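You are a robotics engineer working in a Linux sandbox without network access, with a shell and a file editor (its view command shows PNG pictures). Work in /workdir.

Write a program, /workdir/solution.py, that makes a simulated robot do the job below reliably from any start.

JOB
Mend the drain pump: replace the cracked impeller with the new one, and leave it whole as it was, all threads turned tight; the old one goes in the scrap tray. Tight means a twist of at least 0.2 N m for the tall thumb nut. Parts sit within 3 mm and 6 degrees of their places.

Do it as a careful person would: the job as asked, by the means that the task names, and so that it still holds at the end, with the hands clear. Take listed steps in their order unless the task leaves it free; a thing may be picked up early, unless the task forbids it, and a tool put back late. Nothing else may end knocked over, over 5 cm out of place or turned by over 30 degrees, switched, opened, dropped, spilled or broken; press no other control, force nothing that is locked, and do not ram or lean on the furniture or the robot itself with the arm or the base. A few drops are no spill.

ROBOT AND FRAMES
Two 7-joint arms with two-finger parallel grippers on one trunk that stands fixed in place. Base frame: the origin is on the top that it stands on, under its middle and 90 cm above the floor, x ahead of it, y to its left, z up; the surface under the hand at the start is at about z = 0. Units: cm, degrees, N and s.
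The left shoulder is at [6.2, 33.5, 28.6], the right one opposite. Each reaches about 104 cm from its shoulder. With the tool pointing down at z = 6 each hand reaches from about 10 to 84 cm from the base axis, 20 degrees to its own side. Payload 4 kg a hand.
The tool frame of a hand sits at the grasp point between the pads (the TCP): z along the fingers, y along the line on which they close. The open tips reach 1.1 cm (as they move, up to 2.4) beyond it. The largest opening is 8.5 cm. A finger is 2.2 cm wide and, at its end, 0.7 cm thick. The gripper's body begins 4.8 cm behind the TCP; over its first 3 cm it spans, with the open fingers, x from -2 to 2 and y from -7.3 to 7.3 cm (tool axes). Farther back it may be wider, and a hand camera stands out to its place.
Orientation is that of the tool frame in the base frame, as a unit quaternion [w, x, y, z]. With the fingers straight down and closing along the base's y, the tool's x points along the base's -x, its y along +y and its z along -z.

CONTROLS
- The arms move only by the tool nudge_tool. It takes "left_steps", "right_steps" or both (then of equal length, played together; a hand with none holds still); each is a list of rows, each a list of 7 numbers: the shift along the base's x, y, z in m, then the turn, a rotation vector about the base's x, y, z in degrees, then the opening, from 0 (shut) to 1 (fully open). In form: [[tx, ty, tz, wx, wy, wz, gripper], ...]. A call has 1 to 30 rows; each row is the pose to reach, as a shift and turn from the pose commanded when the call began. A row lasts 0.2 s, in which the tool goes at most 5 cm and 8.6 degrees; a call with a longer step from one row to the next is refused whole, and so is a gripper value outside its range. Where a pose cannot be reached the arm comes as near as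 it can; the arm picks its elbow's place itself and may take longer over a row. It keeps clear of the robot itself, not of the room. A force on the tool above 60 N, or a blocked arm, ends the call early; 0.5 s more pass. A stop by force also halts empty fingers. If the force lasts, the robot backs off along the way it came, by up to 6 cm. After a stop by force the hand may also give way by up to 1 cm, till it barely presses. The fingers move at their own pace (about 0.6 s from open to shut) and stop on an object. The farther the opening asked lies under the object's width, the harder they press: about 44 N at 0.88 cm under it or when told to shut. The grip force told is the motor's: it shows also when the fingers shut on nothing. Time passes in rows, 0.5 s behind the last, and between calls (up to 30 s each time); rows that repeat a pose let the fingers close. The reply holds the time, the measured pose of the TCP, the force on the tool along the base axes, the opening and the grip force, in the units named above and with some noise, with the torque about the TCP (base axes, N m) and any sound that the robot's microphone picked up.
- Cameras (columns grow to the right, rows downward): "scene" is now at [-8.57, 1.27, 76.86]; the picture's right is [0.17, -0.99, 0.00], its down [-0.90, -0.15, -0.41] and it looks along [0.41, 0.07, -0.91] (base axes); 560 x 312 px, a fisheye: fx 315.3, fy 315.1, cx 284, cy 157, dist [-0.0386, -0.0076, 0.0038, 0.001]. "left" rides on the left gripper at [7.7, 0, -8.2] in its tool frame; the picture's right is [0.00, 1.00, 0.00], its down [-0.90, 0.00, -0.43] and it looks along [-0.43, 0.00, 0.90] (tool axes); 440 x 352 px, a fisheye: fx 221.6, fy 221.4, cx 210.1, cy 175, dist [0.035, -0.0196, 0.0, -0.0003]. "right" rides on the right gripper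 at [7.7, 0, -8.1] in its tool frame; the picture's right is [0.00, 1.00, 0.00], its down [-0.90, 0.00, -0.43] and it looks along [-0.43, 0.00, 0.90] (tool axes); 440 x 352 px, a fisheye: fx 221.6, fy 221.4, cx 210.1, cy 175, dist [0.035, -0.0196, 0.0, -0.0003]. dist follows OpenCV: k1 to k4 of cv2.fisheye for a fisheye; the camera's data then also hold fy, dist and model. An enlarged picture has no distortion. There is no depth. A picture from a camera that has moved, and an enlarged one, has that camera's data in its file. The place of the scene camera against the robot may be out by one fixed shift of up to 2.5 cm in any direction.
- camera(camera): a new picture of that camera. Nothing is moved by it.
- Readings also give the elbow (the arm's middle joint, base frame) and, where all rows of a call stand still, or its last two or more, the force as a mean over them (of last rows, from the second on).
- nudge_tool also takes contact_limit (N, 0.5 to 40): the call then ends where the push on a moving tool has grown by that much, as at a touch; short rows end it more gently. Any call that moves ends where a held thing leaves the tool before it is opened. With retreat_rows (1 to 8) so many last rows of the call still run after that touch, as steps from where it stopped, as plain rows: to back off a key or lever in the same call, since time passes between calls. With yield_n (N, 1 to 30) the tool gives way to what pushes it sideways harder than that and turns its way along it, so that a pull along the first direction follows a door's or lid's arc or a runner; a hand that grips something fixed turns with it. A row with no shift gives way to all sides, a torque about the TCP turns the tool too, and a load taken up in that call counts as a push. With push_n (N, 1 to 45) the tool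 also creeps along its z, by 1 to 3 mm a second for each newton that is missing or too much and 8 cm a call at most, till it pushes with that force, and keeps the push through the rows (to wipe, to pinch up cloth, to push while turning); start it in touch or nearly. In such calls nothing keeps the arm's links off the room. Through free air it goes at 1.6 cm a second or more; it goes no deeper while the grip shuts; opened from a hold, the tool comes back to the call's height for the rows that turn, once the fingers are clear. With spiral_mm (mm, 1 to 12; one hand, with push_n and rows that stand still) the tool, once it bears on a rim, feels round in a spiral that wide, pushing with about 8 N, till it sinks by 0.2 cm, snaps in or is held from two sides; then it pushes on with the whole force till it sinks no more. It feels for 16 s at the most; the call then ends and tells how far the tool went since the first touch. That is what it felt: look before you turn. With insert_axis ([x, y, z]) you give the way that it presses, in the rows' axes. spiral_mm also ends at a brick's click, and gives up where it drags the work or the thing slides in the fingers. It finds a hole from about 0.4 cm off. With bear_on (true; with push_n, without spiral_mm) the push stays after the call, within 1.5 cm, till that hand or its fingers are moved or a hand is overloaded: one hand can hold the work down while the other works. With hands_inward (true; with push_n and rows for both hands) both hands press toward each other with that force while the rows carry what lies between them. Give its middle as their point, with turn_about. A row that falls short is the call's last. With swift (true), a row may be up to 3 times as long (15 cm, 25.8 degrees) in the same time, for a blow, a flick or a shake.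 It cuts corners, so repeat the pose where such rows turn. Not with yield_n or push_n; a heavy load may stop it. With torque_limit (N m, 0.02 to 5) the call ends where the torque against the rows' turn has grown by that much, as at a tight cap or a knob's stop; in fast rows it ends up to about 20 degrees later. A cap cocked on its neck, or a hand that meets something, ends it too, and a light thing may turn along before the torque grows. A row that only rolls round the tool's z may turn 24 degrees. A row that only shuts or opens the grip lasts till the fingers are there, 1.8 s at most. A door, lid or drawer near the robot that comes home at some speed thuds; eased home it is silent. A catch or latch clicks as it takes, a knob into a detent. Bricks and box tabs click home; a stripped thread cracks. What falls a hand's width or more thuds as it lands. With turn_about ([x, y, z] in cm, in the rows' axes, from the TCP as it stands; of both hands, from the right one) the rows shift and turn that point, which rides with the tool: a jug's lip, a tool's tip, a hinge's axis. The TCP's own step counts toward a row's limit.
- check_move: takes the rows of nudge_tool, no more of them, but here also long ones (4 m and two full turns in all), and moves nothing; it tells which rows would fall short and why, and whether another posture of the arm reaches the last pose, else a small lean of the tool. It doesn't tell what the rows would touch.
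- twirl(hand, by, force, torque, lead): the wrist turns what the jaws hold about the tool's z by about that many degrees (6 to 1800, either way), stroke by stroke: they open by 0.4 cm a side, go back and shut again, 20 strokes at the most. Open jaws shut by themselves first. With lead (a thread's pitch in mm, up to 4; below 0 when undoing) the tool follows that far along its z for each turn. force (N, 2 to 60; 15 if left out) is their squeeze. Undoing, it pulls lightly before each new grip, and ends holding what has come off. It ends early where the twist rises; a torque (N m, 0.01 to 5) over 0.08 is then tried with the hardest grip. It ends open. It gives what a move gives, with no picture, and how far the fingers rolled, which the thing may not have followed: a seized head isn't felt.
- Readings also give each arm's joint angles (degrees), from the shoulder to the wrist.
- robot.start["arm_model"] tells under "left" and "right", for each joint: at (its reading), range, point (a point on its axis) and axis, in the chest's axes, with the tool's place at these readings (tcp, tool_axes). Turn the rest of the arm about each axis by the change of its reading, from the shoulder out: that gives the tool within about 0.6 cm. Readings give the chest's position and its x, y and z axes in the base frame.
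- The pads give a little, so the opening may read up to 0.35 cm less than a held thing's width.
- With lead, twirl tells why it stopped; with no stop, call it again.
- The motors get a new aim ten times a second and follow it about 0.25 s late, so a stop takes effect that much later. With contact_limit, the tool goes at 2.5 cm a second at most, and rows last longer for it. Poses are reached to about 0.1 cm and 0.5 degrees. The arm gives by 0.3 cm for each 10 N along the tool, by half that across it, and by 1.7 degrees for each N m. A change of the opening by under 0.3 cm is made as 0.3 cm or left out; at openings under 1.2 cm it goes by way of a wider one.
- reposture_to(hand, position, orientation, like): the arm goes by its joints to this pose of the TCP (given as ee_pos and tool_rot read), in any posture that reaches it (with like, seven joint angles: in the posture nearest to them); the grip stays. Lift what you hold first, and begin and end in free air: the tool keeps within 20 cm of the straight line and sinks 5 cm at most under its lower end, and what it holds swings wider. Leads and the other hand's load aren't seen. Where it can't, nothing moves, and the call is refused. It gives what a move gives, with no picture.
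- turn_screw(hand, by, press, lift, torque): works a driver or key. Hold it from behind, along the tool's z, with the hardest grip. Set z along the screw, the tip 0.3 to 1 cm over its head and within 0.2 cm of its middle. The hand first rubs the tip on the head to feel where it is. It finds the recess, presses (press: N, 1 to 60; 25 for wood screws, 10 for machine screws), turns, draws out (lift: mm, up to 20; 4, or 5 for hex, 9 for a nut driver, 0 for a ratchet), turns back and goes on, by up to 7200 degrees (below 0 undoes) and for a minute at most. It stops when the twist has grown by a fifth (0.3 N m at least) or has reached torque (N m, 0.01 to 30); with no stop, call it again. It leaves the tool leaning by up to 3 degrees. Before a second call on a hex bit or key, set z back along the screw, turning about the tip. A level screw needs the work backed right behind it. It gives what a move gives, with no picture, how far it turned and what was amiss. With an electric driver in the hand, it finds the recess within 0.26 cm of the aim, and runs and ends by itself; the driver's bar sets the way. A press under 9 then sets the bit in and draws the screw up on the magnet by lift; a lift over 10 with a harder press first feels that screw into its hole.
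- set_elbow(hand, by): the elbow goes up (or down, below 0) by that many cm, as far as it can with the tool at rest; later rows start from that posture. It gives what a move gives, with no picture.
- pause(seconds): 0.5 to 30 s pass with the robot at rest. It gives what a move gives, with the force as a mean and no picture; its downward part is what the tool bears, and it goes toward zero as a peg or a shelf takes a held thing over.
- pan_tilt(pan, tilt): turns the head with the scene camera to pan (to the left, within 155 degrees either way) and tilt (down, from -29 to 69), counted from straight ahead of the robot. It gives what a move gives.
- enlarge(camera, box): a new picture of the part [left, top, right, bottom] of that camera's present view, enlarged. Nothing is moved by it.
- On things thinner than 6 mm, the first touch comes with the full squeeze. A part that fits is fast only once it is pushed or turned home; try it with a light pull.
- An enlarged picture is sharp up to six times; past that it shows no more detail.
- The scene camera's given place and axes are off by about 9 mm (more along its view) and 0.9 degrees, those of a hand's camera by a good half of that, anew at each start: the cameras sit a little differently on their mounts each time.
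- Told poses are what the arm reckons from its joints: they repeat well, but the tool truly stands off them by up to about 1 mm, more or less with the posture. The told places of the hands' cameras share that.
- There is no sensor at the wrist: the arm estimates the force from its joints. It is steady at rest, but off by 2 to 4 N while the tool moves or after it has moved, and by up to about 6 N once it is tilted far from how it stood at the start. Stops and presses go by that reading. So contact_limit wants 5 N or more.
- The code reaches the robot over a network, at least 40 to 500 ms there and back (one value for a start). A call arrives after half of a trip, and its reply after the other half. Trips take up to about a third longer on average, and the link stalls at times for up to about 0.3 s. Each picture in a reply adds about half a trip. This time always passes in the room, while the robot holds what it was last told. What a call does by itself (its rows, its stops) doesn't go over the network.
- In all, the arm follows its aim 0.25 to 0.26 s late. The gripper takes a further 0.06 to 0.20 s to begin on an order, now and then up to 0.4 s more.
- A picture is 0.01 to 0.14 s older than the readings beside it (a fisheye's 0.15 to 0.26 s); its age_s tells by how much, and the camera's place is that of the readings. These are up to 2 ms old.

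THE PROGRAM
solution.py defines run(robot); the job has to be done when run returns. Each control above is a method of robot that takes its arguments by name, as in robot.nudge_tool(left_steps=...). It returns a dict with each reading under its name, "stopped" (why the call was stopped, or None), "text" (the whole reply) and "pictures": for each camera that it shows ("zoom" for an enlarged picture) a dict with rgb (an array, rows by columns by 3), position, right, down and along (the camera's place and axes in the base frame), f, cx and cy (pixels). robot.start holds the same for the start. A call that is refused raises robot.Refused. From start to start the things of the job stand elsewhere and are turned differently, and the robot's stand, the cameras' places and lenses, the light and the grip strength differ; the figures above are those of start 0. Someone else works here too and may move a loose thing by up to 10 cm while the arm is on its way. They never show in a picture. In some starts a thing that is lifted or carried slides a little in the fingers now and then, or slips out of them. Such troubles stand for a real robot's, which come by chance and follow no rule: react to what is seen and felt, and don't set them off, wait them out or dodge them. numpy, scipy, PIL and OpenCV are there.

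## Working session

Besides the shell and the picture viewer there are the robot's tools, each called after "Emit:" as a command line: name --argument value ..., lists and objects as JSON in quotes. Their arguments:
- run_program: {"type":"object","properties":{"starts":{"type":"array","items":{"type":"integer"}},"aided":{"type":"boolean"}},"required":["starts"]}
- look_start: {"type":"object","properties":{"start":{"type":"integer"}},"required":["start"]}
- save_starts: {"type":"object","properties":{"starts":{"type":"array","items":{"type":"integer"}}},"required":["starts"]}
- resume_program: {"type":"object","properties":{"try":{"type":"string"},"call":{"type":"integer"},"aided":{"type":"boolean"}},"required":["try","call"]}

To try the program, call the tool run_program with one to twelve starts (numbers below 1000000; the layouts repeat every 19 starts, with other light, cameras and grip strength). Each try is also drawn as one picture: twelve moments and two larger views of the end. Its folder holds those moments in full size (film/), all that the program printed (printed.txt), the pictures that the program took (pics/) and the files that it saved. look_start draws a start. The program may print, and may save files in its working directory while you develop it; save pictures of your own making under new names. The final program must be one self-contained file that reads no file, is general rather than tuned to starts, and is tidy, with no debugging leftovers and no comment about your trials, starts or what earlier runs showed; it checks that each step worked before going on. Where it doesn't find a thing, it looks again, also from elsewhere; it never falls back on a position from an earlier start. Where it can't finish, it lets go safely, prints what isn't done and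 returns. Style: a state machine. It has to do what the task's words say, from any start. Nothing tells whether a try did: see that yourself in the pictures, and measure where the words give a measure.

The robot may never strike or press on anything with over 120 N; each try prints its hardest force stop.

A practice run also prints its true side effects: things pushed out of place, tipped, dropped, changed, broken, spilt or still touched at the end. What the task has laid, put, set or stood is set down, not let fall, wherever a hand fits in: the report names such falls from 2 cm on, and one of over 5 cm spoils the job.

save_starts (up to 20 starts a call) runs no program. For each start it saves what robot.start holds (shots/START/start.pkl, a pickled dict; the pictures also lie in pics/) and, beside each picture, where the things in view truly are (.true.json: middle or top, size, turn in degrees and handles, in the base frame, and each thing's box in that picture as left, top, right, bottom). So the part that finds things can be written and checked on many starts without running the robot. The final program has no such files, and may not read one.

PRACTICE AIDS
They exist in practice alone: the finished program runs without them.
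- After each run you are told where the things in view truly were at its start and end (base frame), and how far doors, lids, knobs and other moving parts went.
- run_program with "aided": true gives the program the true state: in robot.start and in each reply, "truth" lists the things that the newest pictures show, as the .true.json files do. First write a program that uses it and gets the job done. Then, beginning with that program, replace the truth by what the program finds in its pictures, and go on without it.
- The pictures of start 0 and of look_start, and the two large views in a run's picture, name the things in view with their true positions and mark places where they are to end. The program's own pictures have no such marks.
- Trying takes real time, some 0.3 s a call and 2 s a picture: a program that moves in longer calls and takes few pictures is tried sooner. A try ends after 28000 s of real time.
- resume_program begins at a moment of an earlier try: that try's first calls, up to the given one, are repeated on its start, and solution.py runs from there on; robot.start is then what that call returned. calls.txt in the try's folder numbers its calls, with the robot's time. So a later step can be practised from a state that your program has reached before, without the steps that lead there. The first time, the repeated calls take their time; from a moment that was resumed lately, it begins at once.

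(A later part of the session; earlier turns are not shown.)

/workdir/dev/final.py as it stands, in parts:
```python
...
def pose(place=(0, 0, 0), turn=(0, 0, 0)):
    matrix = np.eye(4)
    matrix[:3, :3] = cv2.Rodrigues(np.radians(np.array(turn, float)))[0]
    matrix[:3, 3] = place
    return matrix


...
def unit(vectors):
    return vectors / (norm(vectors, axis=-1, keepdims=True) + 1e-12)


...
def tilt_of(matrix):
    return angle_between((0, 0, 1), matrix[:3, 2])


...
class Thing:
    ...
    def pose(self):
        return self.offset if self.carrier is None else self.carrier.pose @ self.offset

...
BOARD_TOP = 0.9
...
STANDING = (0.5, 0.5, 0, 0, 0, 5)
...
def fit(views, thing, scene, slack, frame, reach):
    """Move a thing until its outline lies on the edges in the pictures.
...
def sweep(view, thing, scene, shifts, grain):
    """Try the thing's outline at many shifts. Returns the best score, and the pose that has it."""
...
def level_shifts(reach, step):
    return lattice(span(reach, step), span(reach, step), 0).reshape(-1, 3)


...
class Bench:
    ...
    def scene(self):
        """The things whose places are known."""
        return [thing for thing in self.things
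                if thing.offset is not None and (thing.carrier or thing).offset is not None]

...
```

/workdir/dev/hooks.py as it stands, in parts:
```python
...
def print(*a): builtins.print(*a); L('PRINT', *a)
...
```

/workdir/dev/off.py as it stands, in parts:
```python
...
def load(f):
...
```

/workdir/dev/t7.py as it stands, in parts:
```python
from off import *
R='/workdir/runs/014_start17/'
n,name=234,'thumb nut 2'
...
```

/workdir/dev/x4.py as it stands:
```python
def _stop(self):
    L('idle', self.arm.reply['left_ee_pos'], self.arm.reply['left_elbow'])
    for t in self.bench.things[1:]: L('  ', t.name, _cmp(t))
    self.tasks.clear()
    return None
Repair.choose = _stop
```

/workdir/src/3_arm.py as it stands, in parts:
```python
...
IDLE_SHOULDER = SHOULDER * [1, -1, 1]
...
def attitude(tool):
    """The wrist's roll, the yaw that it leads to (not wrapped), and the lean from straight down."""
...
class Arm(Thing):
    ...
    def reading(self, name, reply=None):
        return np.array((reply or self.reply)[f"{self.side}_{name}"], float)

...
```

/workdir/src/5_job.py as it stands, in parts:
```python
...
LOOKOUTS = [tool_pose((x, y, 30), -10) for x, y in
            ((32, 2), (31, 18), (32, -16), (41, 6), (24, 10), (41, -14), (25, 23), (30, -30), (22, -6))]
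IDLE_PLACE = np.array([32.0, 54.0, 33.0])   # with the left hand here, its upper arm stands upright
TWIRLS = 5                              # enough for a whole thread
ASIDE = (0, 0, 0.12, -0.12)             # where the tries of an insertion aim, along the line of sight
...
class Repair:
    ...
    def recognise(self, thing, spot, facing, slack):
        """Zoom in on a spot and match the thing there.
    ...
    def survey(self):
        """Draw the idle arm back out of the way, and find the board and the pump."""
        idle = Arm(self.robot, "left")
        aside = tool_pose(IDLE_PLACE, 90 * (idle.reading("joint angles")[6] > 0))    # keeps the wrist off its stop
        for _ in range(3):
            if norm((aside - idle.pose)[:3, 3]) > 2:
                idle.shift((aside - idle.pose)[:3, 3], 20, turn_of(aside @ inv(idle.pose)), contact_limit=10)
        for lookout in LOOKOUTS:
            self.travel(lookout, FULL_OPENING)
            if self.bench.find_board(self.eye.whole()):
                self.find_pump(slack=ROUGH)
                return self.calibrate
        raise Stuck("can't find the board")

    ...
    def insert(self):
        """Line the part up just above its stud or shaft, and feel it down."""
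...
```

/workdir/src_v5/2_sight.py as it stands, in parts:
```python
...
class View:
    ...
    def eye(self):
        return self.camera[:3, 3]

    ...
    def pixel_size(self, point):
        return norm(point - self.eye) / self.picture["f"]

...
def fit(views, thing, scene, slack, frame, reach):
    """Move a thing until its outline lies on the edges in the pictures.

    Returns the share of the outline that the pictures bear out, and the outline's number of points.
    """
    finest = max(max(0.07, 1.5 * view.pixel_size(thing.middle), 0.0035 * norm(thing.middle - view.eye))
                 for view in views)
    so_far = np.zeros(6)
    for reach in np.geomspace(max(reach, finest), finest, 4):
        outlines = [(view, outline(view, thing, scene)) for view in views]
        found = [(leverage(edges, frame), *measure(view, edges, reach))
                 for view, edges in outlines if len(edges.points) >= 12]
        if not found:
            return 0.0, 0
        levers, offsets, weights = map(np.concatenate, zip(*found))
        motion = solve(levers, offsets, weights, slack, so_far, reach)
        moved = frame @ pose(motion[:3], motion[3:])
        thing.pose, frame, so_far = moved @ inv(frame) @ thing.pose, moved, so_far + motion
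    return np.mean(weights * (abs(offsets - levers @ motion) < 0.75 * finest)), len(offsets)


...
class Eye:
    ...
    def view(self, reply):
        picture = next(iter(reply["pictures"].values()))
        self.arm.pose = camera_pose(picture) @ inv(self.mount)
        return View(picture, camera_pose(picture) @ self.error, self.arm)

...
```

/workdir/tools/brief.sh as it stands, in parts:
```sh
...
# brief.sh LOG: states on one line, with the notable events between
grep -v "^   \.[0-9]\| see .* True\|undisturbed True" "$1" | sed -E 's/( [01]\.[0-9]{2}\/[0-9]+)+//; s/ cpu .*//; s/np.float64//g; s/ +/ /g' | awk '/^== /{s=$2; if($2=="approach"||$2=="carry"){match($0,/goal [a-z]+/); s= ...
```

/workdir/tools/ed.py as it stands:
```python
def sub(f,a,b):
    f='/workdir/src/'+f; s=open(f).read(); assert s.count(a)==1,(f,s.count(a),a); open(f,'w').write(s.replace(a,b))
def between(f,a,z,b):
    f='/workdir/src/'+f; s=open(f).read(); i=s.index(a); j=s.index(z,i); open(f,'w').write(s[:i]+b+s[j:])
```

```bash
cd /workdir && python3 - <<'E'
import pickle,glob,numpy as np,json
for n in range(30,50):
    s=pickle.load(open(f'shots/{n}/start.pkl','rb'))
    t=json.load(open(f'shots/{n}/pics/000_scene.true.json'))
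    t=t if isinstance(t,list) else t.get('things',t)
    pm=[x['centre'] for x in t if x['name'] in('pump motor','pump housing')][:1]
    print(n,n%19, s['left_ee_pos'], s['left_elbow'], np.round(s['left_joint angles']).astype(int), s['right_ee_pos'], round(s['right_joint angles'][6]), pm)
E
```

```text
30 11 [45.98, 51.44, 36.62] [19.71, 34.21, 68.41] [  -2   18   33   76  -10   89 -146] [37.59, 1.54, 31.36] 133 [[28.5, 11.0, 5.4]]
31 12 [49.22, 42.98, 35.33] [24.4, 23.71, 65.31] [  30   28   72   78  -27   92 -141] [37.5, -3.09, 30.48] 135 [[33.5, 11.0, 5.4]]
32 13 [45.26, 58.06, 33.65] [22.5, 36.59, 67.11] [ -10   23   36   75  -13   86 -136] [37.61, 1.43, 31.78] 133 [[28.5, 11.0, 5.4]]
33 14 [37.39, 50.28, 31.52] [11.91, 33.69, 70.31] [  -1    8   33   98   -4   76 -146] [36.97, 7.13, 34.23] 130 [[28.5, 16.0, 5.4]]
34 15 [47.63, 46.98, 27.73] [23.7, 28.11, 66.5] [  18   25   55   90  -21   76 -141] [37.57, -2.05, 32.66] 135 [[28.5, 11.0, 5.4]]
35 16 [53.23, 45.67, 29.48] [28.2, 26.89, 63.81] [  17   32   57   77  -27   84 -142] [37.59, -0.81, 36.47] 135 [[33.5, 11.0, 5.4]]
36 17 [40.09, 48.19, 29.1] [14.2, 33.19, 69.91] [   3   11   33   99   -6   72 -148] [37.39, 4.06, 30.49] 131 [[27.0, 11.5, 5.4]]
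37 18 [46.88, 57.65, 29.19] [24.79, 36.1, 66.1] [  -7   26   38   80  -16   79 -134] [37.62, -0.35, 27.87] 134 [[27.2, 11.4, 5.4]]
38 0 [38.63, 38.21, 31.62] [22.91, 11.09, 60.3] [-130  -40  -70  100  -38   95 -119] [37.51, -1.36, 31.96] 135 [[28.5, 11.0, 5.4]]
39 1 [39.91, 44.03, 37.16] [11.53, 30.6, 70.19] [  32    7   58   90   -6   86 -154] [37.59, -2.54, 30.76] 134 [[28.5, 11.0, 5.4]]
40 2 [43.16, 53.73, 30.69] [19.3, 34.5, 68.51] [  -4   18   36   88  -11   78 -140] [37.63, 0.05, 27.97] 134 [[28.5, 11.0, 5.4]]
41 3 [48.01, 49.61, 29.88] [24.31, 29.7, 66.28] [  13   26   53   84  -20   80 -139] [37.45, -3.83, 34.71] 137 [[33.5, 11.0, 5.4]]
42 4 [48.38, 38.9, 27.21] [24.1, 19.81, 64.18] [  38   31   74   93  -30   80 -141] [37.63, -1.2, 27.1] 134 [[33.5, 11.0, 5.4]]
43 5 [36.16, 46.42, 36.16] [7.59, 33.8, 70.6] [  -7    2   18   95   -1   84 -155] [37.66, 0.8, 34.75] 133 [[28.5, 11.0, 5.4]]
44 6 [38.94, 49.14, 33.06] [12.21, 33.89, 70.19] [  -2    8   28   94   -4   79 -149] [37.64, 0.57, 34.01] 134 [[28.2, 11.5, 5.4]]
45 7 [41.37, 47.04, 30.81] [15.0, 32.1, 69.69] [  10   12   39   95   -8   76 -149] [37.63, -0.47, 30.34] 133 [[28.5, 11.0, 5.4]]
46 8 [43.56, 44.93, 29.0] [20.9, 24.3, 66.99] [  34   23   74   97  -23   77 -136] [37.55, 1.99, 30.48] 132 [[28.5, 11.0, 5.4]]
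47 9 [44.37, 50.96, 34.67] [18.21, 33.9, 68.9] [  -1   16   33   82   -9   84 -146] [37.52, 2.67, 31.94] 132 [[28.5, 11.0, 5.4]]
48 10 [48.28, 53.32, 29.42] [24.47, 33.59, 66.4] [   0   26   41   81  -17   79 -139] [37.35, 4.58, 24.85] 129 [[32.2, 16.5, 5.4]]
49 11 [38.36, 49.6, 32.99] [12.11, 33.5, 70.2] [   1    8   34   95   -4   78 -147] [37.59, 2.42, 28.15] 132 [[28.5, 11.0, 5.4]]
```

```bash
cd /workdir && python3 - <<'E'
import sys; sys.path.insert(0,'tools')
from ed import *
sub('5_job.py','''contact_limit=10)
        for lookout in LOOKOUTS:
''','''contact_limit=10)
        if abs(idle.reading("elbow")[1] - IDLE_SHOULDER[1]) > 3:
            self.robot.set_elbow(hand="left", by=IDLE_ELBOW - idle.reading("elbow")[2])
        for lookout in LOOKOUTS:
''')
sub('5_job.py','''IDLE_PLACE = np.array([32.0, 54.0, 33.0])   # with the left hand here, its upper arm stands upright
''','''IDLE_PLACE = np.array([32.0, 54.0, 33.0])   # with the left hand here, its upper arm can stand upright
IDLE_ELBOW = 70.5                       # the elbow's height then
''')
E
tools/mk.sh dev/x4.py
```

```text
1496 dev/final.py
```

Emit:
run_program --starts '[38,12,42,35]' --aided true

```text
start 38: the program ran to its end; ended at 78 s after 26 calls; force stops 0; side effects: none; picture: runs/019_start38/film.png
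truly, at the start (base frame, cm): pump motor middle [28.5, 11.0, 5.4], turned -90.0 degrees; new impeller middle [26.5, -20.0, 1.8], turned -90.0 degrees; pump housing middle [28.6, 11.0, 10.4], turned -90.0 degrees; shaft cap middle [28.5, 11.0, 9.9], turned -90.0 degrees; tall thumb nut middle [33.9, 11.0, 9.9], turned -90.0 degrees; tall thumb nut middle [26.2, 15.9, 9.9], turned -90.0 degrees; tall thumb nut middle [26.2, 6.1, 9.9], turned -90.0 degrees; cracked impeller middle [28.5, 11.0, 8.2], turned -90.0 degrees; scrap top [23.5, 30.0, 1.3], turned -90.0 degrees; starch trigger middle [40.4, 60.3, 18.1], turned to -0.0 degrees (shut 0.0, open 20.0); leaflet middle [54.0, -12.8, 13.7], turned -90.0 degrees; stain remover trigger middle [56.5, 59.7, 18.1], turned to -0.0 degrees (shut 0.0, open 20.0); iron heat dial middle [57.5, 28.5, 7.9], turned to 0.0 degrees (shut 0.0, open 270.0); starch spray bottle middle [43.9, 61.0, 11.6], turned -170.0 degrees; scrap tray middle [23.5, 30.0, 2.3], turned -90.0 degrees; blue project board middle [29.5, 11.0, 0.5], turned -90.0 degrees
truly, at the end (base frame, cm): pump motor middle [28.5, 11.0, 5.4], turned -90.0 degrees; new impeller middle [26.5, -20.0, 1.8], turned -90.0 degrees; pump housing middle [28.6, 11.0, 10.4], turned -90.0 degrees; shaft cap middle [28.5, 11.0, 9.9], turned -90.0 degrees; tall thumb nut middle [33.9, 11.0, 9.9], turned -90.0 degrees; tall thumb nut middle [26.2, 15.9, 9.9], turned -90.0 degrees; tall thumb nut middle [26.2, 6.1, 9.9], turned -90.0 degrees; cracked impeller middle [28.5, 11.0, 8.2], turned -90.0 degrees; scrap top [23.5, 30.0, 1.3], turned -90.0 degrees; starch trigger middle [40.4, 60.3, 18.1], turned to -0.0 degrees (shut 0.0, open 20.0); starch spray bottle middle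 [43.9, 61.0, 11.6], turned -170.0 degrees; stain remover trigger middle [56.5, 59.7, 18.1], turned to -0.0 degrees (shut 0.0, open 20.0); blue project board middle [29.5, 11.0, 0.5], turned -90.0 degrees; scrap tray middle [23.5, 30.0, 2.3], turned -90.0 degrees; clothes brush middle [26.0, 61.0, 1.8], turned -176.0 degrees; iron heat dial middle [57.5, 28.5, 7.9], turned to 0.0 degrees (shut 0.0, open 270.0)
truly, parts that move: starch trigger turns from 0 (shut) to 20 (open) degrees: -0 at the start, -0 to -0 on the way, -0 at the end; stain remover trigger turns from 0 (shut) to 20 (open) degrees: -0 at the start, -0 to -0 on the way, -0 at the end; iron heat dial turns from 0 (shut) to 270 (open) degrees: 0 at the start, 0 to 0 on the way, 0 at the end; steamer lid turns from 0 (shut) to 95 (open) degrees: -0 at the start, -0 to -0 on the way, -0 at the end

start 12: the program ran to its end; ended at 78 s after 26 calls; force stops 0; side effects: none; picture: runs/019_start12/film.png
truly, at the start (base frame, cm): pump motor middle [33.5, 11.0, 5.4], turned -90.0 degrees; new impeller middle [31.5, -20.0, 1.8], turned -90.0 degrees; pump housing middle [33.6, 11.0, 10.4], turned -90.0 degrees; shaft cap middle [33.5, 11.0, 9.9], turned -90.0 degrees; tall thumb nut middle [38.9, 11.0, 9.9], turned -90.0 degrees; tall thumb nut middle [31.2, 15.9, 9.9], turned -90.0 degrees; tall thumb nut middle [31.2, 6.1, 9.9], turned -90.0 degrees; cracked impeller middle [33.5, 11.0, 8.2], turned -90.0 degrees; scrap top [28.5, 30.0, 1.3], turned -90.0 degrees; blue project board middle [34.5, 11.0, 0.5], turned -90.0 degrees; starch trigger middle [45.4, 60.3, 18.1], turned to -0.0 degrees (shut 0.0, open 20.0); leaflet middle [59.0, -12.8, 13.7], turned -90.0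 degrees; iron heat dial middle [62.5, 28.5, 7.9], turned to 0.0 degrees (shut 0.0, open 270.0); scrap tray middle [28.5, 30.0, 2.3], turned -90.0 degrees; stain remover trigger middle [61.5, 59.7, 18.1], turned to -0.0 degrees (shut 0.0, open 20.0); starch spray bottle middle [48.9, 61.0, 11.6], turned -170.0 degrees
truly, at the end (base frame, cm): pump motor middle [33.5, 11.0, 5.4], turned -90.0 degrees; new impeller middle [31.5, -20.0, 1.8], turned -90.0 degrees; pump housing middle [33.6, 11.0, 10.4], turned -90.0 degrees; shaft cap middle [33.5, 11.0, 9.9], turned -90.0 degrees; tall thumb nut middle [38.9, 11.0, 9.9], turned -90.0 degrees; tall thumb nut middle [31.2, 15.9, 9.9], turned -90.0 degrees; tall thumb nut middle [31.2, 6.1, 9.9], turned -90.0 degrees; cracked impeller middle [33.5, 11.0, 8.2], turned -90.0 degrees; scrap top [28.5, 30.0, 1.3], turned -90.0 degrees; starch trigger middle [45.4, 60.3, 18.1], turned to -0.0 degrees (shut 0.0, open 20.0); starch spray bottle middle [48.9, 61.0, 11.6], turned -170.0 degrees; blue project board middle [34.5, 11.0, 0.5], turned -90.0 degrees; scrap tray middle [28.5, 30.0, 2.3], turned -90.0 degrees; clothes brush middle [31.0, 61.0, 1.8], turned -176.0 degrees; stain remover trigger middle [61.5, 59.7, 18.1], turned to -0.0 degrees (shut 0.0, open 20.0); iron heat dial middle [62.5, 28.5, 7.9], turned to 0.0 degrees (shut 0.0, open 270.0)
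truly, parts that move: starch trigger turns from 0 (shut) to 20 (open) degrees: -0 at the start, -0 to -0 on the way, -0 at the end; iron heat dial turns from 0 (shut) to 270 (open) degrees: 0 at the start, 0 to 0 on the way, 0 at the end; stain remover trigger turns from 0 (shut) to 20 (open) degrees: -0 at the start, -0 to -0 on the way, -0 at the end; steamer lid turns from 0 (shut) to 95 (open) degrees: -0 at the start, -0 to -0 on the way, -0 at the end; steam button slides from 0 (shut) to 3 (open) mm: -0 at the start, -0 to -0 on the way, -0 at the end

start 42: the program ran to its end; ended at 541 s after 114 calls; force stops 0; side effects: none; picture: runs/019_start42/film.png
truly, at the start (base frame, cm): pump motor middle [33.5, 11.0, 5.4], turned -90.0 degrees; new impeller middle [31.5, -20.0, 1.8], turned -90.0 degrees; pump housing middle [33.6, 11.0, 10.4], turned -90.0 degrees; tall thumb nut middle [38.9, 11.0, 9.9], turned -90.0 degrees; tall thumb nut middle [31.2, 15.9, 9.9], turned -90.0 degrees; tall thumb nut middle [31.2, 6.1, 9.9], turned -90.0 degrees; scrap top [28.5, 30.0, 1.3], turned -90.0 degrees; starch trigger middle [45.4, 60.3, 18.1], turned to -0.0 degrees (shut 0.0, open 20.0); iron heat dial middle [62.5, 28.5, 7.9], turned to 0.0 degrees (shut 0.0, open 270.0); stain remover trigger middle [61.5, 59.7, 18.1], turned to -0.0 degrees (shut 0.0, open 20.0); starch spray bottle middle [48.9, 61.0, 11.6], turned -170.0 degrees; blue project board middle [34.5, 11.0, 0.5], turned -90.0 degrees; leaflet middle [59.0, -12.8, 13.7], turned -90.0 degrees; iron middle [62.5, 30.0, 7.6], turned -90.0 degrees; stain remover spray bottle middle [64.9, 60.9, 11.6], turned -160.0 degrees; scrap tray middle [28.5, 30.0, 2.3], turned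 -90.0 degrees
truly, at the end (base frame, cm): pump motor middle [33.5, 11.0, 5.4], turned -90.0 degrees; new impeller middle [31.5, -20.0, 1.8], turned -90.0 degrees; pump housing middle [33.6, 11.0, 10.4], turned -90.0 degrees; shaft cap middle [33.5, 11.0, 9.9], turned -90.0 degrees; tall thumb nut middle [38.9, 11.0, 9.9], turned -90.0 degrees; tall thumb nut middle [31.2, 15.9, 9.9], turned -90.0 degrees; tall thumb nut middle [31.2, 6.1, 9.9], turned -90.0 degrees; cracked impeller middle [33.5, 11.0, 8.2], turned -90.0 degrees; scrap top [28.5, 30.0, 1.3], turned -90.0 degrees; starch trigger middle [45.4, 60.3, 18.1], turned to -0.0 degrees (shut 0.0, open 20.0); starch spray bottle middle [48.9, 61.0, 11.6], turned -170.0 degrees; blue project board middle [34.5, 11.0, 0.5], turned -90.0 degrees; scrap tray middle [28.5, 30.0, 2.3], turned -90.0 degrees; clothes brush middle [31.0, 61.0, 1.8], turned -176.0 degrees; stain remover trigger middle [61.5, 59.7, 18.1], turned to -0.0 degrees (shut 0.0, open 20.0); iron heat dial middle [62.5, 28.5, 7.9], turned to 0.0 degrees (shut 0.0, open 270.0)
truly, parts that move: starch trigger turns from 0 (shut) to 20 (open) degrees: -0 at the start, -0 to -0 on the way, -0 at the end; iron heat dial turns from 0 (shut) to 270 (open) degrees: 0 at the start, 0 to 0 on the way, 0 at the end; stain remover trigger turns from 0 (shut) to 20 (open) degrees: -0 at the start, -0 to -0 on the way, -0 at the end; steamer lid turns from 0 (shut) to 95 (open) degrees: -0 at the start, -0 to -0 on the way, -0 at the end; steam button slides from 0 (shut) to 3 (open) mm: -0 at the start, -0 to -0 on the way, -0 at the end; steamer switch turns from 0 (shut) to 50 (open) degrees: -0 at the start, -0 to -0 on the way, -0 at the end

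start 35: the program ran to its end; ended at 78 s after 25 calls; force stops 0; side effects: none; picture: runs/019_start35/film.png
truly, at the start (base frame, cm): pump motor middle [33.5, 11.0, 5.4], turned -90.0 degrees; new impeller middle [31.5, -20.0, 1.8], turned -90.0 degrees; pump housing middle [33.6, 11.0, 10.4], turned -90.0 degrees; tall thumb nut middle [38.9, 11.0, 9.9], turned -90.0 degrees; tall thumb nut middle [31.2, 15.9, 9.9], turned -90.0 degrees; tall thumb nut middle [31.2, 6.1, 9.9], turned -90.0 degrees; scrap top [28.5, 30.0, 1.3], turned -90.0 degrees; stain remover trigger middle [61.5, 59.7, 18.1], turned to -0.0 degrees (shut 0.0, open 20.0); starch trigger middle [45.4, 60.3, 18.1], turned to -0.0 degrees (shut 0.0, open 20.0); starch spray bottle middle [48.9, 61.0, 11.6], turned -170.0 degrees; stain remover spray bottle middle [64.9, 60.9, 11.6], turned -160.0 degrees; iron heat dial middle [62.5, 28.5, 7.9], turned to 0.0 degrees (shut 0.0, open 270.0); iron middle [62.5, 30.0, 7.6], turned -90.0 degrees; leaflet middle [59.0, -12.8, 13.7], turned -90.0 degrees; blue project board middle [34.5, 11.0, 0.5], turned -90.0 degrees; clothes brush middle [31.0, 61.0, 1.8], turned -176.0 degrees
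truly, at the end (base frame, cm): pump motor middle [33.5, 11.0, 5.4], turned -90.0 degrees; new impeller middle [31.5, -20.0, 1.8], turned -90.0 degrees; pump housing middle [33.6, 11.0, 10.4], turned -90.0 degrees; shaft cap middle [33.5, 11.0, 9.9], turned -90.0 degrees; tall thumb nut middle [38.9, 11.0, 9.9], turned -90.0 degrees; tall thumb nut middle [31.2, 15.9, 9.9], turned -90.0 degrees; tall thumb nut middle [31.2, 6.1, 9.9], turned -90.0 degrees; cracked impeller middle [33.5, 11.0, 8.2], turned -90.0 degrees; scrap top [28.5, 30.0, 1.3], turned -90.0 degrees; starch trigger middle [45.4, 60.3, 18.1], turned to -0.0 degrees (shut 0.0, open 20.0); starch spray bottle middle [48.9, 61.0, 11.6], turned -170.0 degrees; blue project board middle [34.5, 11.0, 0.5], turned -90.0 degrees; scrap tray middle [28.5, 30.0, 2.3], turned -90.0 degrees; clothes brush middle [31.0, 61.0, 1.8], turned -176.0 degrees; stain remover trigger middle [61.5, 59.7, 18.1], turned to -0.0 degrees (shut 0.0, open 20.0); iron heat dial middle [62.5, 28.5, 7.9], turned to 0.0 degrees (shut 0.0, open 270.0)
truly, parts that move: stain remover trigger turns from 0 (shut) to 20 (open) degrees: -0 at the start, -0 to -0 on the way, -0 at the end; starch trigger turns from 0 (shut) to 20 (open) degrees: -0 at the start, -0 to -0 on the way, -0 at the end; iron heat dial turns from 0 (shut) to 270 (open) degrees: 0 at the start, 0 to 0 on the way, 0 at the end; steamer lid turns from 0 (shut) to 95 (open) degrees: -0 at the start, -0 to -0 on the way, -0 at the end; steam button slides from 0 (shut) to 3 (open) mm: -0 at the start, -0 to -0 on the way, -0 at the end
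```

```bash
cd /workdir; for s in 38 12 35; do echo "--- $s"; grep -v "^   \.[0-9]" runs/019_start$s/log.txt | sed -E 's/( [01]\.[0-9]{2}\/[0-9]+)+//; s/ cpu .*//; s/np.float64//g; s/ +/ /g' | grep "recognise new\|idle\|REFUS" | cut -c1-170; grep "^   \.[123] " runs/019_start$s/log.txt | grep "contact\|elbow" | cut -c1-300; done; echo; grep "^   \.[123] " runs/019_start42/log.txt | grep "contact\|elbow" | cut -c1-300;  grep -v "^   \.[0-9]" runs/019_start42/log.txt | sed -E 's/( [01]\.[0-9]{2}\/[0-9]+)+//; s/np.float64//g; s/ +/ /g' | grep -v "impeller 0.0 at \[ *[45]"| cut -c1-170;  grep "recognise new" runs/019_start42/log.txt | head -1 | cut -c1-1500
```

```text
--- 38
 #13 recognise new impeller 0.94 at [ 26.35 -19.91 1.8 ] yaw 119.8 tilt 0.1 | err [-0.15 0.09 -0. ] true yaw 0 tilt 0
idle [31.93, 54.01, 32.96] [12.8, 29.81, 70.0]
   .1 t8 21r [-6.63 15.79  1.38] [-0.   0.1  0.1] g8.5 {'contact_limit': 10} -> p[31.93, 53.97, 32.99] F[1.4, -0.6, -0.4] Tz0.1 w8.51 J7 -102 J3 -80
   .2 t10 set_elbow {'hand': 'left', 'by': np.float64(5.590000000000003)} -> p[31.94, 54.0, 32.97] F[-0.5, 0.1, -0.7] Tz0.12 w8.51 J7 -127 J3 -114
--- 12
 #13 recognise new impeller 0.97 at [ 31.51 -20.02 1.8 ] yaw 0.3 tilt 0.0 | err [ 0.01 -0.02 -0. ] true yaw 0 tilt 0
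idle [32.02, 54.02, 32.99] [4.81, 39.59, 70.09]
   .1 t9 21r [-9.4  18.8  -0.85] [-0.1  0.1 90.1] g8.5 {'contact_limit': 10} -> p[32.02, 54.02, 33.02] F[-0.1, -1.3, 1.7] Tz0.01 w8.51 J7 105 J3 86
   .2 t11 set_elbow {'hand': 'left', 'by': np.float64(2.3100000000000023)} -> p[32.03, 53.99, 33.02] F[0.3, -0.2, -0.5] Tz0.06 w8.51 J7 119 J3 100
--- 35
 #13 recognise new impeller 0.97 at [ 31.59 -20. 1.8 ] yaw 0.6 tilt 0.0 | err [ 0.09 -0. -0. ] true yaw 0 tilt 0
idle [31.97, 54.01, 32.98] [10.09, 32.39, 70.5]
   .1 t10 21r [-21.23   8.33   3.52] [-0.   0.   0.1] g8.5 {'contact_limit': 10} -> p[31.96, 54.01, 32.99] F[1.7, 0.3, 0.9] Tz-0.03 w8.51 J7 -134 J3 66

   .1 t10 21r [-16.38  15.1    5.79] [-0.   0.   0.1] g8.5 {'contact_limit': 10} -> p[31.98, 54.04, 32.95] F[0.0, -0.3, -0.2] Tz0.0 w8.52 J7 -125 J3 87
   .2 t11 set_elbow {'hand': 'left', 'by': np.float64(0.7199999999999989)} -> p[31.98, 54.04, 32.95] F[-0.1, 0.1, -1.7] Tz0.03 w8.52 J7 -127 J3 85
== survey [thumb nut 1 set aside] goal None tries 0 t 0 call 0
 #3 recognise pump 0.89 at [33.18 10.24 5.26] yaw -0.5 tilt 0.0 | err [-0.32 -0.76 -0.14] true yaw 0 tilt 0 cpu 5.6
== calibrate [thumb nut 1 set aside] goal None tries 0 t 12 call 6
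 error [ 0.62 -0.04 -0.04] [-0.52 0.17 0.43] ['0.89/413', '0.90/388', '0.89/393', '0.87/412'] at [33.43 10.96 5.4 ] yaw -0.8 tilt 0.0 | err [-0.07 -0.04 -0. ] true yaw 0 
== review [thumb nut 1 set aside] goal None tries 0 t 30 call 14
 #9 recognise scrap tray 0.97 at [28.8 29.95 2.3 ] yaw -0.7 tilt 0.0 | err [ 0.3 -0.05 -0. ] true yaw 0 tilt 0 cpu 1.7
 #13 recognise new impeller 0.61 at [ 31.42 -20.23 1.73] yaw 59.1 tilt 0.3 | err [-0.08 -0.23 -0.07] true yaw 0 tilt 0 cpu 26.9
 #21 recognise new impeller 0.6 at [ 31.41 -20.18 1.8 ] yaw -1.1 tilt 0.0 | err [-0.09 -0.18 -0. ] true yaw 0 tilt 0 cpu 27.9
 #24 recognise new impeller 0.0 at [19.52 48.74 3.03] yaw -17.4 tilt 94.3 | err [-11.98 68.74 1.23] true yaw 0 tilt 0 cpu 5.9
 #28 recognise new impeller 0.64 at [ 31.43 -20. 1.7 ] yaw 179.3 tilt 0.1 | err [-0.07 -0. -0.1 ] true yaw 0 tilt 0 cpu 32.7
 #36 recognise new impeller 0.64 at [ 31.38 -19.96 1.8 ] yaw -0.7 tilt 0.0 | err [-0.12 0.04 -0. ] true yaw 0 tilt 0 cpu 27.6
 #38 recognise new impeller 0.0 at [ 17.78 -22.27 1.92] yaw -0.8 tilt 140.0 | err [-13.72 -2.27 0.12] true yaw 0 tilt 0 cpu 5.0
 #42 recognise new impeller 0.62 at [ 31.43 -20.24 1.72] yaw 179.2 tilt 0.3 | err [-0.07 -0.24 -0.08] true yaw 0 tilt 0 cpu 26.0
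 #48 recognise new impeller 0.66 at [ 31.42 -19.93 1.73] yaw 119.3 tilt 0.1 | err [-0.08 0.07 -0.07] true yaw 0 tilt 0 cpu 30.5
 #55 recognise new impeller 0.66 at [ 31.39 -19.94 1.8 ] yaw -0.9 tilt 0.0 | err [-0.11 0.06 -0. ] true yaw 0 tilt 0 cpu 33.0
 #62 recognise new impeller 0.92 at [ 31.44 -20.05 1.8 ] yaw -1.0 tilt 0.0 | err [-0.06 -0.05 0. ] true yaw 0 tilt 0 cpu 26.9
 #63 see pump True at [33.4 10.93 5.4 ] yaw -0.9 tilt 0.0 | err [-0.1 -0.07 0. ] true yaw 0 tilt 0 cpu 0.3
idle [31.96, 54.03, 33.0] [12.81, 29.81, 69.99]
 pump at [33.4 10.93 5.4 ] yaw -0.9 tilt 0.0 | err [-0.1 -0.07 0. ] true yaw 0 tilt 0
 scrap tray at [28.8 29.95 2.3 ] yaw -0.7 tilt 0.0 | err [ 0.3 -0.05 -0. ] true yaw 0 tilt 0
 thumb nut 1 at [38.8 10.85 9.9 ] yaw -0.9 tilt 0.0 | err [-0.1 -0.15 0. ] true yaw 0 tilt 0
 thumb nut 2 at [31.2 15.86 9.9 ] yaw 114.1 tilt 0.0 | err [-0. -0.04 0. ] true yaw 0 tilt 0
 thumb nut 3 at [31.05 6.07 9.9 ] yaw -115.9 tilt 0.0 | err [-0.15 -0.03 0. ] true yaw 0 tilt 0
 housing at [33.4 10.93 10.4 ] yaw -0.9 tilt 0.0 | err [-0.2 -0.07 0. ] true yaw 0 tilt 0
 shaft cap at [33.4 10.93 9.85] yaw -0.9 tilt 0.0 | err [-0.1 -0.07 -0.05] true yaw 0 tilt 0
 cracked impeller at [33.4 10.93 8.2 ] yaw -0.9 tilt 0.0 | err [-0.1 -0.07 0. ] true yaw 0 tilt 0
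 new impeller at [ 31.44 -20.05 1.8 ] yaw -1.0 tilt 0.0 | err [-0.06 -0.05 0. ] true yaw 0 tilt 0
END 540.9 cpu 383.684621574
  #13 recognise new impeller 0.61 0.91/521 0.58/683 0.89/443 0.88/487 0.50/479 0.56/430 0.53/421 0.46/636 0.89/443 0.90/468 0.55/491 0.91/522 0.91/523 0.47/406 0.49/301 0.39/211 0.91/521 0.94/641 0.36/632 0.94/642 0.94/642 0.40/808 0.94/644 0.94/644 0.41/821 0.94/641 0.94/641 0.38/516 0.94/641 0.95/642 0.37/575 0.94/646 0.94/646 0.40/514 0.95/643 0.95/644 0.00/0 0.00/0 0.00/0 0.00/0 0.00/0 0.00/0 0.36/1058 0.40/1011 0.41/968 0.00/0 0.00/0 0.00/0 0.00/0 0.00/0 0.00/0 0.37/800 0.34/815 0.32/698 0.00/0 0.00/0 0.00/0 0.66/820 0.70/856 0.69/857 0.00/0 0.00/0 0.00/0 0.67/841 0.70/858 0.69/859 0.65/812 0.70/855 0.69/857 0.67/840 0.70/855 0.69/856 0.65/812 0.70/854 0.69/858 0.67/841 0.69/855 0.69/859 0.98/681 0.45/859 0.98/684 0.98/682 0.43/751 0.98/685 0.98/685 0.44/525 0.98/683 0.98/682 0.38/637 0.98/683 0.98/682 0.40/516 0.98/684 0.98/684 0.98/681 0.57/1360 0.60/1327 0.60/1326 0.55/1351 0.62/1327 0.60/1330 0.55/1350 0.62/1325 0.60/1327 0.55/1352 0.62/1325 0.60/1328 0.55/1349 0.62/1328 0.60/1328 0.55/1355 0.62/1330 0.60/1332 0.56/1348 0.61/1330 0.61/1330 0.59/1360 0.60/1325 0.60/1327 0.60/1352 0.61/1326 0.60/1328 0.60/1355 0.61/1330 0.61/1330 0.60/1356 0.61/1325 0.60/1326 0.61/1357 0.61/1328 0.60/1330 0.60/1359 0.61/1327 0.60/1327 0.59/1360 0.60/1325 0.60/1327 at [ 31.42 -20.23   1.73] yaw 59.1 tilt 0.3 | err [-0.08 -0.23 -0.07] true yaw 0 tilt 0 cpu 26.9
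```

```bash
cd /workdir && cat > dev/t11.py <<'E'
from off import *
R='/workdir/runs/019_start42/'
for n in (11,12,13,19,20,21,26,27,28,34,35,36,40,41,42,46,47,48,53,54,55,60,61,62):
    rep,v,p,N=load(R+f'p{n:03d}.pkl')
    if v.picture.get('model')=='fisheye': continue
    th=N['new impeller']
    th.carrier=None; th.pose=pose((31.5,-20,0.9)); P0=th.pose
    sc=rep.bench.scene()
    th.pose=sweep(v,th,sc,level_shifts(1.5,0.1),0.2)[1]
    s=fit([v],th,sc,STANDING,pose(th.middle),0.3)
    d=(th.pose-P0)[:3,3]; ray=unit(th.middle-v.eye)
    q=v.picture
    print(n,'%.2f'%s[0],'err',d[:2],'dist %.0f'%norm(th.middle-v.eye),'err in tool',(d@p['tool'][:3,:3])[:2],'tool',p['tool'][:3,3], 'yaw %.0f'%attitude(p['tool'])[1], q.get('age_s'))
E
cd dev && python3 t11.py; grep -B8 -m1 "recognise new" ../runs/019_start42/log.txt | cut -c1-220 | head -8
```

```text
11 0.91 err [-0.51 -0.23] dist 55 err in tool [ 0.46 -0.32] tool [31.21 17.87 30.03] yaw -10 0.214
12 0.94 err [-0.02  0.03] dist 27 err in tool [-0.   -0.04] tool [ 35.4  -29.43  17.33] yaw -153 0.234
13 0.98 err [-0.12 -0.21] dist 27 err in tool [-0.21 -0.11] tool [ 21.53 -19.72  17.28] yaw -92 0.231
19 0.90 err [-0.56 -0.42] dist 60 err in tool [ 0.48 -0.51] tool [25.2  23.06 29.99] yaw -10 0.219
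20 0.95 err [ 0.08 -0.08] dist 27 err in tool [0.03 0.1 ] tool [ 35.4  -29.35  17.27] yaw -152 0.226
21 0.97 err [-0.1 -0.2] dist 27 err in tool [-0.2 -0.1] tool [ 21.63 -19.72  17.27] yaw -92 0.223
26 0.94 err [-0.38 -0.28] dist 51 err in tool [ 0.32 -0.35] tool [23.97  9.95 29.98] yaw -10 0.213
27 0.95 err [-0.02 -0.03] dist 27 err in tool [-0.03  0.01] tool [ 35.64 -29.25  17.32] yaw -152 0.24
28 0.96 err [-0.11 -0.2 ] dist 27 err in tool [-0.2  -0.11] tool [ 21.58 -19.68  17.28] yaw -92 0.227
34 0.95 err [-0.39 -0.01] dist 46 err in tool [ 0.38 -0.08] tool [40.96  6.09 30.01] yaw -10 0.215
35 0.91 err [ 0.05 -0.09] dist 27 err in tool [-0.09 -0.05] tool [ 25.72 -28.74  17.25] yaw -32 0.232
36 0.97 err [-0.13  0.05] dist 27 err in tool [ 0.04 -0.13] tool [ 41.57 -20.47  17.3 ] yaw -93 0.219
40 0.87 err [-0.3  -0.12] dist 44 err in tool [ 0.28 -0.17] tool [31.96  1.98 30.01] yaw -10 0.222
41 0.93 err [-0.01  0.1 ] dist 27 err in tool [ 0.04 -0.09] tool [ 35.71 -28.98  17.26] yaw -152 0.219
42 0.98 err [-0.11 -0.21] dist 27 err in tool [-0.21 -0.1 ] tool [ 21.57 -19.72  17.28] yaw -91 0.226
46 0.98 err [-0.16 -0.24] dist 43 err in tool [ 0.11 -0.26] tool [22.06 -6.04 29.98] yaw -10 0.237
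47 0.95 err [-0.03  0.05] dist 27 err in tool [-0.   -0.06] tool [ 35.73 -29.12  17.26] yaw -152 0.23
48 0.97 err [-0.08 -0.21] dist 27 err in tool [-0.22 -0.08] tool [ 21.57 -19.73  17.29] yaw -92 0.227
53 0.98 err [-0.11  0.07] dist 37 err in tool [0.12 0.05] tool [ 41.06 -14.02  29.97] yaw -10 0.238
54 0.89 err [ 0.09 -0.11] dist 27 err in tool [-0.14 -0.05] tool [ 26.09 -28.54  17.24] yaw -32 0.228
55 0.97 err [-0.13  0.07] dist 27 err in tool [ 0.06 -0.13] tool [ 41.54 -20.49  17.32] yaw -92 0.238
60 0.96 err [-0.07 -0.09] dist 37 err in tool [ 0.06 -0.1 ] tool [ 32.22 -15.97  29.99] yaw -10 0.242
61 0.92 err [-0.04  0.01] dist 27 err in tool [-0.03 -0.03] tool [ 35.92 -28.95  17.32] yaw -152 0.242
62 0.98 err [-0.09 -0.19] dist 27 err in tool [-0.19 -0.08] tool [ 21.53 -19.72  17.26] yaw -92 0.226
   .13 t30 13r [ 0.15 -0.16 -0.01] [  0.3  -0.4 -89.8] g8.5  -> p[33.33, 10.25, 20.74] F[0.6, -1.2, -1.2] Tz0.17 w8.52 J7 -105 J3 59
  error [ 0.62 -0.04 -0.04] [-0.52  0.17  0.43] ['0.89/413', '0.90/388', '0.89/393', '0.87/412'] at [33.43 10.96  5.4 ] yaw -0.8 tilt 0.0 | err [-0.07 -0.04 -0.  ] true yaw 0 tilt 0
== review [thumb nut 1 set aside] goal None tries 0 t 30 call 14
   .15 t37 21r [-1.49  5.19  6.3 ] [ -1.    0.4 167. ] g8.5  -> p[31.81, 15.44, 27.12] F[-0.1, -2.9, -0.4] Tz0.19 w8.52 J7 36 J3 19
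   .16 t40 11r [-0.71  2.47  3.  ] [-0.1  0.2 79.5] g8.5  -> p[31.16, 17.9, 30.05] F[0.2, 0.7, -0.3] Tz0.12 w8.52 J7 107 J3 1
  #9 recognise scrap tray 0.97 0.97/176 0.58/169 0.58/169 0.26/140 0.93/176 0.18/169 0.20/144 at [28.8  29.95  2.3 ] yaw -0.7 tilt 0.0 | err [ 0.3  -0.05 -0.  ] true yaw 0 tilt 0 cpu 1.7
   .21 t52 19r [  4.47 -47.22 -12.75] [  -0.3    0.1 -142.5] g8.5  -> p[35.55, -29.4, 17.35] F[1.6, -0.4, 0.3] Tz0.11 w8.52 J7 32 J3 40
   .23 t64 9r [-13.93   9.79  -0.05] [ 0.4 -0.2 60.8] g8.5  -> p[21.6, -19.61, 17.27] F[1.2, 0.1, 0.2] Tz0.07 w8.52 J7 47 J3 19
```

```bash
cd /workdir && cat > dev/t12.py <<'E'
from off import *
from multiprocessing import Pool
def job(a):
    R,ns,name,old=a
    L=[load(R+f'p{n:03d}.pkl') for n in ns]
    rep,v,p,N=L[0]
    if any(l[1].picture.get('model')=='fisheye' for l in L): return None
    if norm((p['tool']-L[1][2]['tool'])[:3,3])<3: return None
    th=N[name]; th.carrier=None; th.offset=None; t0=time.time()
    it=iter([l[1] for l in L[1:]]); rep.look_aside=lambda *a: next(it,None)
    q=v.picture; hh,ww=q['rgb'].shape[:2]; ray=v.camera[:3,:3]@[(ww/2-q['cx'])/q['f'],(hh/2-q['cy'])/q['f'],1]; spot=v.eye+ray*(BOARD_TOP+th.height/2-v.eye[2])/ray[2]
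    sh,P=rep.recognise(th,spot,0,STANDING); th.pose=P
    return f'{R[14:]} {ns[-1]} {name} new {sh:.2f} at {th.middle} tilt {tilt_of(P):.0f} | old {old}'
J=[]
for R,k in (('019_start42',3),('017_start12',2),('014_start17',2)):
  R='/workdir/runs/'+R+'/'; c=0
  for l in open(R+'log.txt'):
    m=re.match(r'\s+#(\d+) recognise (thumb nut \d|shaft cap|housing|new impeller|cracked impeller) ([\d.]+) .* at (\[.*?\]) yaw \S+ (tilt \S+) (\| err.*) cpu',l)
    if m and (float(m[3])>0.55 or (k==2 and '014' in R and len(l)>600)):
        c+=1
        if '014' not in R and c>3: continue
        J.append((R,list(range(int(m[1])-k+1,int(m[1])+1)),m[2],re.sub(' +',' ',f'{m[3]} {m[4]} {m[5]} {m[6]}')))
print(len(J))
for r in Pool(2).imap(job,J):
    if r: print(r,flush=True)
E
python3 - <<'E'
import sys; sys.path.insert(0,'/workdir/tools')
from ed import *
sub('2_sight.py','''    finest = max(max(0.07, 1.5 * view.pixel_size(thing.middle), 0.0035 * norm(thing.middle - view.eye))
''','''    least = 0.07 if len(views) == 1 else 0.2    # views from different postures agree less well
    finest = max(max(least, 1.5 * view.pixel_size(thing.middle), 0.0035 * norm(thing.middle - view.eye))
''')
E
tools/mk.sh; cd dev; time python3 t12.py
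```

```text
1497 dev/final.py
29
019_start42/ 13 new impeller new 0.90 at [ 31.42 -20.09   1.76] tilt 0 | old 0.61 [ 31.42 -20.23 1.73] tilt 0.3 | err [-0.08 -0.23 -0.07] true yaw 0 tilt 0
019_start42/ 21 new impeller new 0.94 at [ 31.48 -20.13   1.74] tilt 0 | old 0.6 [ 31.41 -20.18 1.8 ] tilt 0.0 | err [-0.09 -0.18 -0. ] true yaw 0 tilt 0
019_start42/ 28 new impeller new 0.93 at [ 31.43 -20.11   1.8 ] tilt 0 | old 0.64 [ 31.43 -20. 1.7 ] tilt 0.1 | err [-0.07 -0. -0.1 ] true yaw 0 tilt 0
017_start12/ 18 new impeller new 0.00 at [ 32.91 -21.52   3.1 ] tilt 104 | old 0.64 [ 31.97 -20.17 2.78] tilt 0.3 | err [ 0.47 -0.17 0.98] true yaw 0 tilt 0
017_start12/ 23 new impeller new 0.61 at [ 31.95 -20.23   2.81] tilt 0 | old 0.6 [ 31.85 -19.81 1.8 ] tilt 0.0 | err [0.35 0.19 0. ] true yaw 0 tilt 0
017_start12/ 28 new impeller new 0.73 at [ 31.51 -19.9    1.8 ] tilt 0 | old 0.68 [ 31.54 -19.89 1.75] tilt 0.5 | err [ 0.04 0.11 -0.05] true yaw 0 tilt 0
014_start17/ 13 thumb nut 1 new 0.85 at [32.81  1.41  2.44] tilt 90 | old 0.77 [32.81 1.42 2.45] tilt 90.9 | err [0.01 0.02 0.35] true yaw 149 tilt 90
014_start17/ 28 thumb nut 1 new 0.91 at [ 21.76 -11.92   2.09] tilt 84 | old 0.73 [ 21.76 -11.98 2.18] tilt 90.0 | err [ 0.06 -0.08 0.18] true yaw 141 tilt 85
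014_start17/ 45 thumb nut 1 new 0.99 at [ 19.77 -10.4    3.2 ] tilt 0 | old 0.84 [ 19.77 -10.4 3.2 ] tilt 0.0 | err [-0.03 0. -0. ] true yaw -45 tilt 0
014_start17/ 59 thumb nut 1 new 0.00 at [ 22.35 -35.18  -0.52] tilt 60 | old 0.35 [ 23.28 -33.87 -0.44] tilt 12.5 | err [ 2.28 -25.77 -2.54] true yaw 89 tilt 90
014_start17/ 61 thumb nut 1 new 0.00 at [26.79 27.08  5.8 ] tilt 120 | old 0.74 [28.73 28.58 0.42] tilt 60.0 | err [-4.77 3.78 -2.78] true yaw 25 tilt 0
014_start17/ 64 shaft cap new 0.93 at [22.84 -4.79  1.82] tilt 178 | old 0.83 [22.82 -4.82 1.65] tilt 180.0 | err [ 0.02 -0.02 -0.05] true yaw 116 tilt 180
014_start17/ 128 thumb nut 1 new 0.00 at [29.32 27.27  0.13] tilt 30 | old 0.71 [29.44 29.12 -0.2 ] tilt 71.7 | err [-4.06 4.22 -3.4 ] true yaw 25 tilt 0
014_start17/ 156 thumb nut 1 new 0.00 at [28.95 26.08  3.33] tilt 30 | old 0.64 [28.04 28.3 -0.53] tilt 40.4 | err [-5.46 3.4 -3.73] true yaw 25 tilt 0
014_start17/ 160 thumb nut 1 new 0.93 at [21.02 -8.14  2.15] tilt 90 | old 0.81 [21.02 -8.14 2.18] tilt 90.0 | err [ 0.02 -0.04 0.08] true yaw 88 tilt 90
014_start17/ 173 new impeller new 0.99 at [31.75 30.06  1.81] tilt 180 | old 0.84 [31.73 30.06 1.81] tilt 180.0 | err [-0.07 -0.04 0.01] true yaw 226 tilt 180
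014_start17/ 188 new impeller new 0.98 at [35.83 -0.67  2.06] tilt 180 | old 0.97 [35.83 -0.67 2.06] tilt 179.7 | err [0.03 0.03 0.26] true yaw 157 tilt 180
014_start17/ 203 new impeller new 0.88 at [35.94 -1.3   3.26] tilt 103 | old 0.87 [35.94 -1.26 3.38] tilt 102.0 | err [0.04 0.04 0.28] true yaw 260 tilt 102
014_start17/ 218 new impeller new 0.98 at [ 35.16 -26.36   1.82] tilt 1 | old 0.83 [ 35.17 -26.35 1.82] tilt 0.9 | err [ 0.17 -0.05 0.02] true yaw -60 tilt 0
014_start17/ 234 thumb nut 2 new 0.00 at [29.11 12.29  2.74] tilt 30 | old 0.75 [30.43 13.93 9.35] tilt 0.0 | err [ 0.03 0.13 -0.05] true yaw 25 tilt 0
014_start17/ 254 housing new 0.97 at [26.35 12.05 10.42] tilt 0 | old 0.94 [26.36 12.05 10.43] tilt 0.0 | err [-0.04 -0.05 0.03] true yaw -23 tilt 0
014_start17/ 273 housing new 0.96 at [ 33.36 -12.14   4.2 ] tilt 0 | old 0.85 [ 33.37 -12.13 4.2 ] tilt 0.0 | err [0.07 0.07 0. ] true yaw -59 tilt 0
014_start17/ 288 thumb nut 3 new 0.76 at [36.52 -2.75  2.18] tilt 90 | old 0.65 [36.53 -2.75 2.18] tilt 90.0 | err [ 0.13 -0.05 0.08] true yaw -57 tilt 90
014_start17/ 291 thumb nut 3 new 0.00 at [ 22.64 -33.74   0.38] tilt 30 | old 0.43 [ 22.89 -34.16 1.51] tilt 78.2 | err [ 1.89 -26.06 -0.59] true yaw 88 tilt 90
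014_start17/ 295 thumb nut 3 new 0.94 at [36.54 -2.73  2.18] tilt 90 | old 0.88 [36.54 -2.73 2.18] tilt 90.0 | err [ 0.14 -0.03 0.08] true yaw -57 tilt 90
014_start17/ 368 new impeller new 0.98 at [24.88  2.72  2.58] tilt 160 | old 0.98 [24.88 2.72 2.58] tilt 160.3 | err [0.08 0.02 0.28] true yaw 169 tilt 163
014_start17/ 383 new impeller new 0.98 at [18.64 -0.62  1.81] tilt 180 | old 0.89 [18.63 -0.6 1.98] tilt 177.3 | err [0.03 0. 0.18] true yaw 43 tilt 180
014_start17/ 398 new impeller new 0.99 at [ 31.71 -22.45   2.05] tilt 179 | old 0.99 [ 31.72 -22.46 2.05] tilt 179.1 | err [0.12 0.04 0.25] true yaw 60 tilt 180
014_start17/ 413 new impeller new 0.93 at [26.37  1.52  1.83] tilt 1 | old 0.75 [26.39 1.52 1.82] tilt 1.2 | err [ 0.09 -0.08 0.02] true yaw 179 tilt 0
real	4m37.272s
user	8m13.516s
sys	0m38.448s
```

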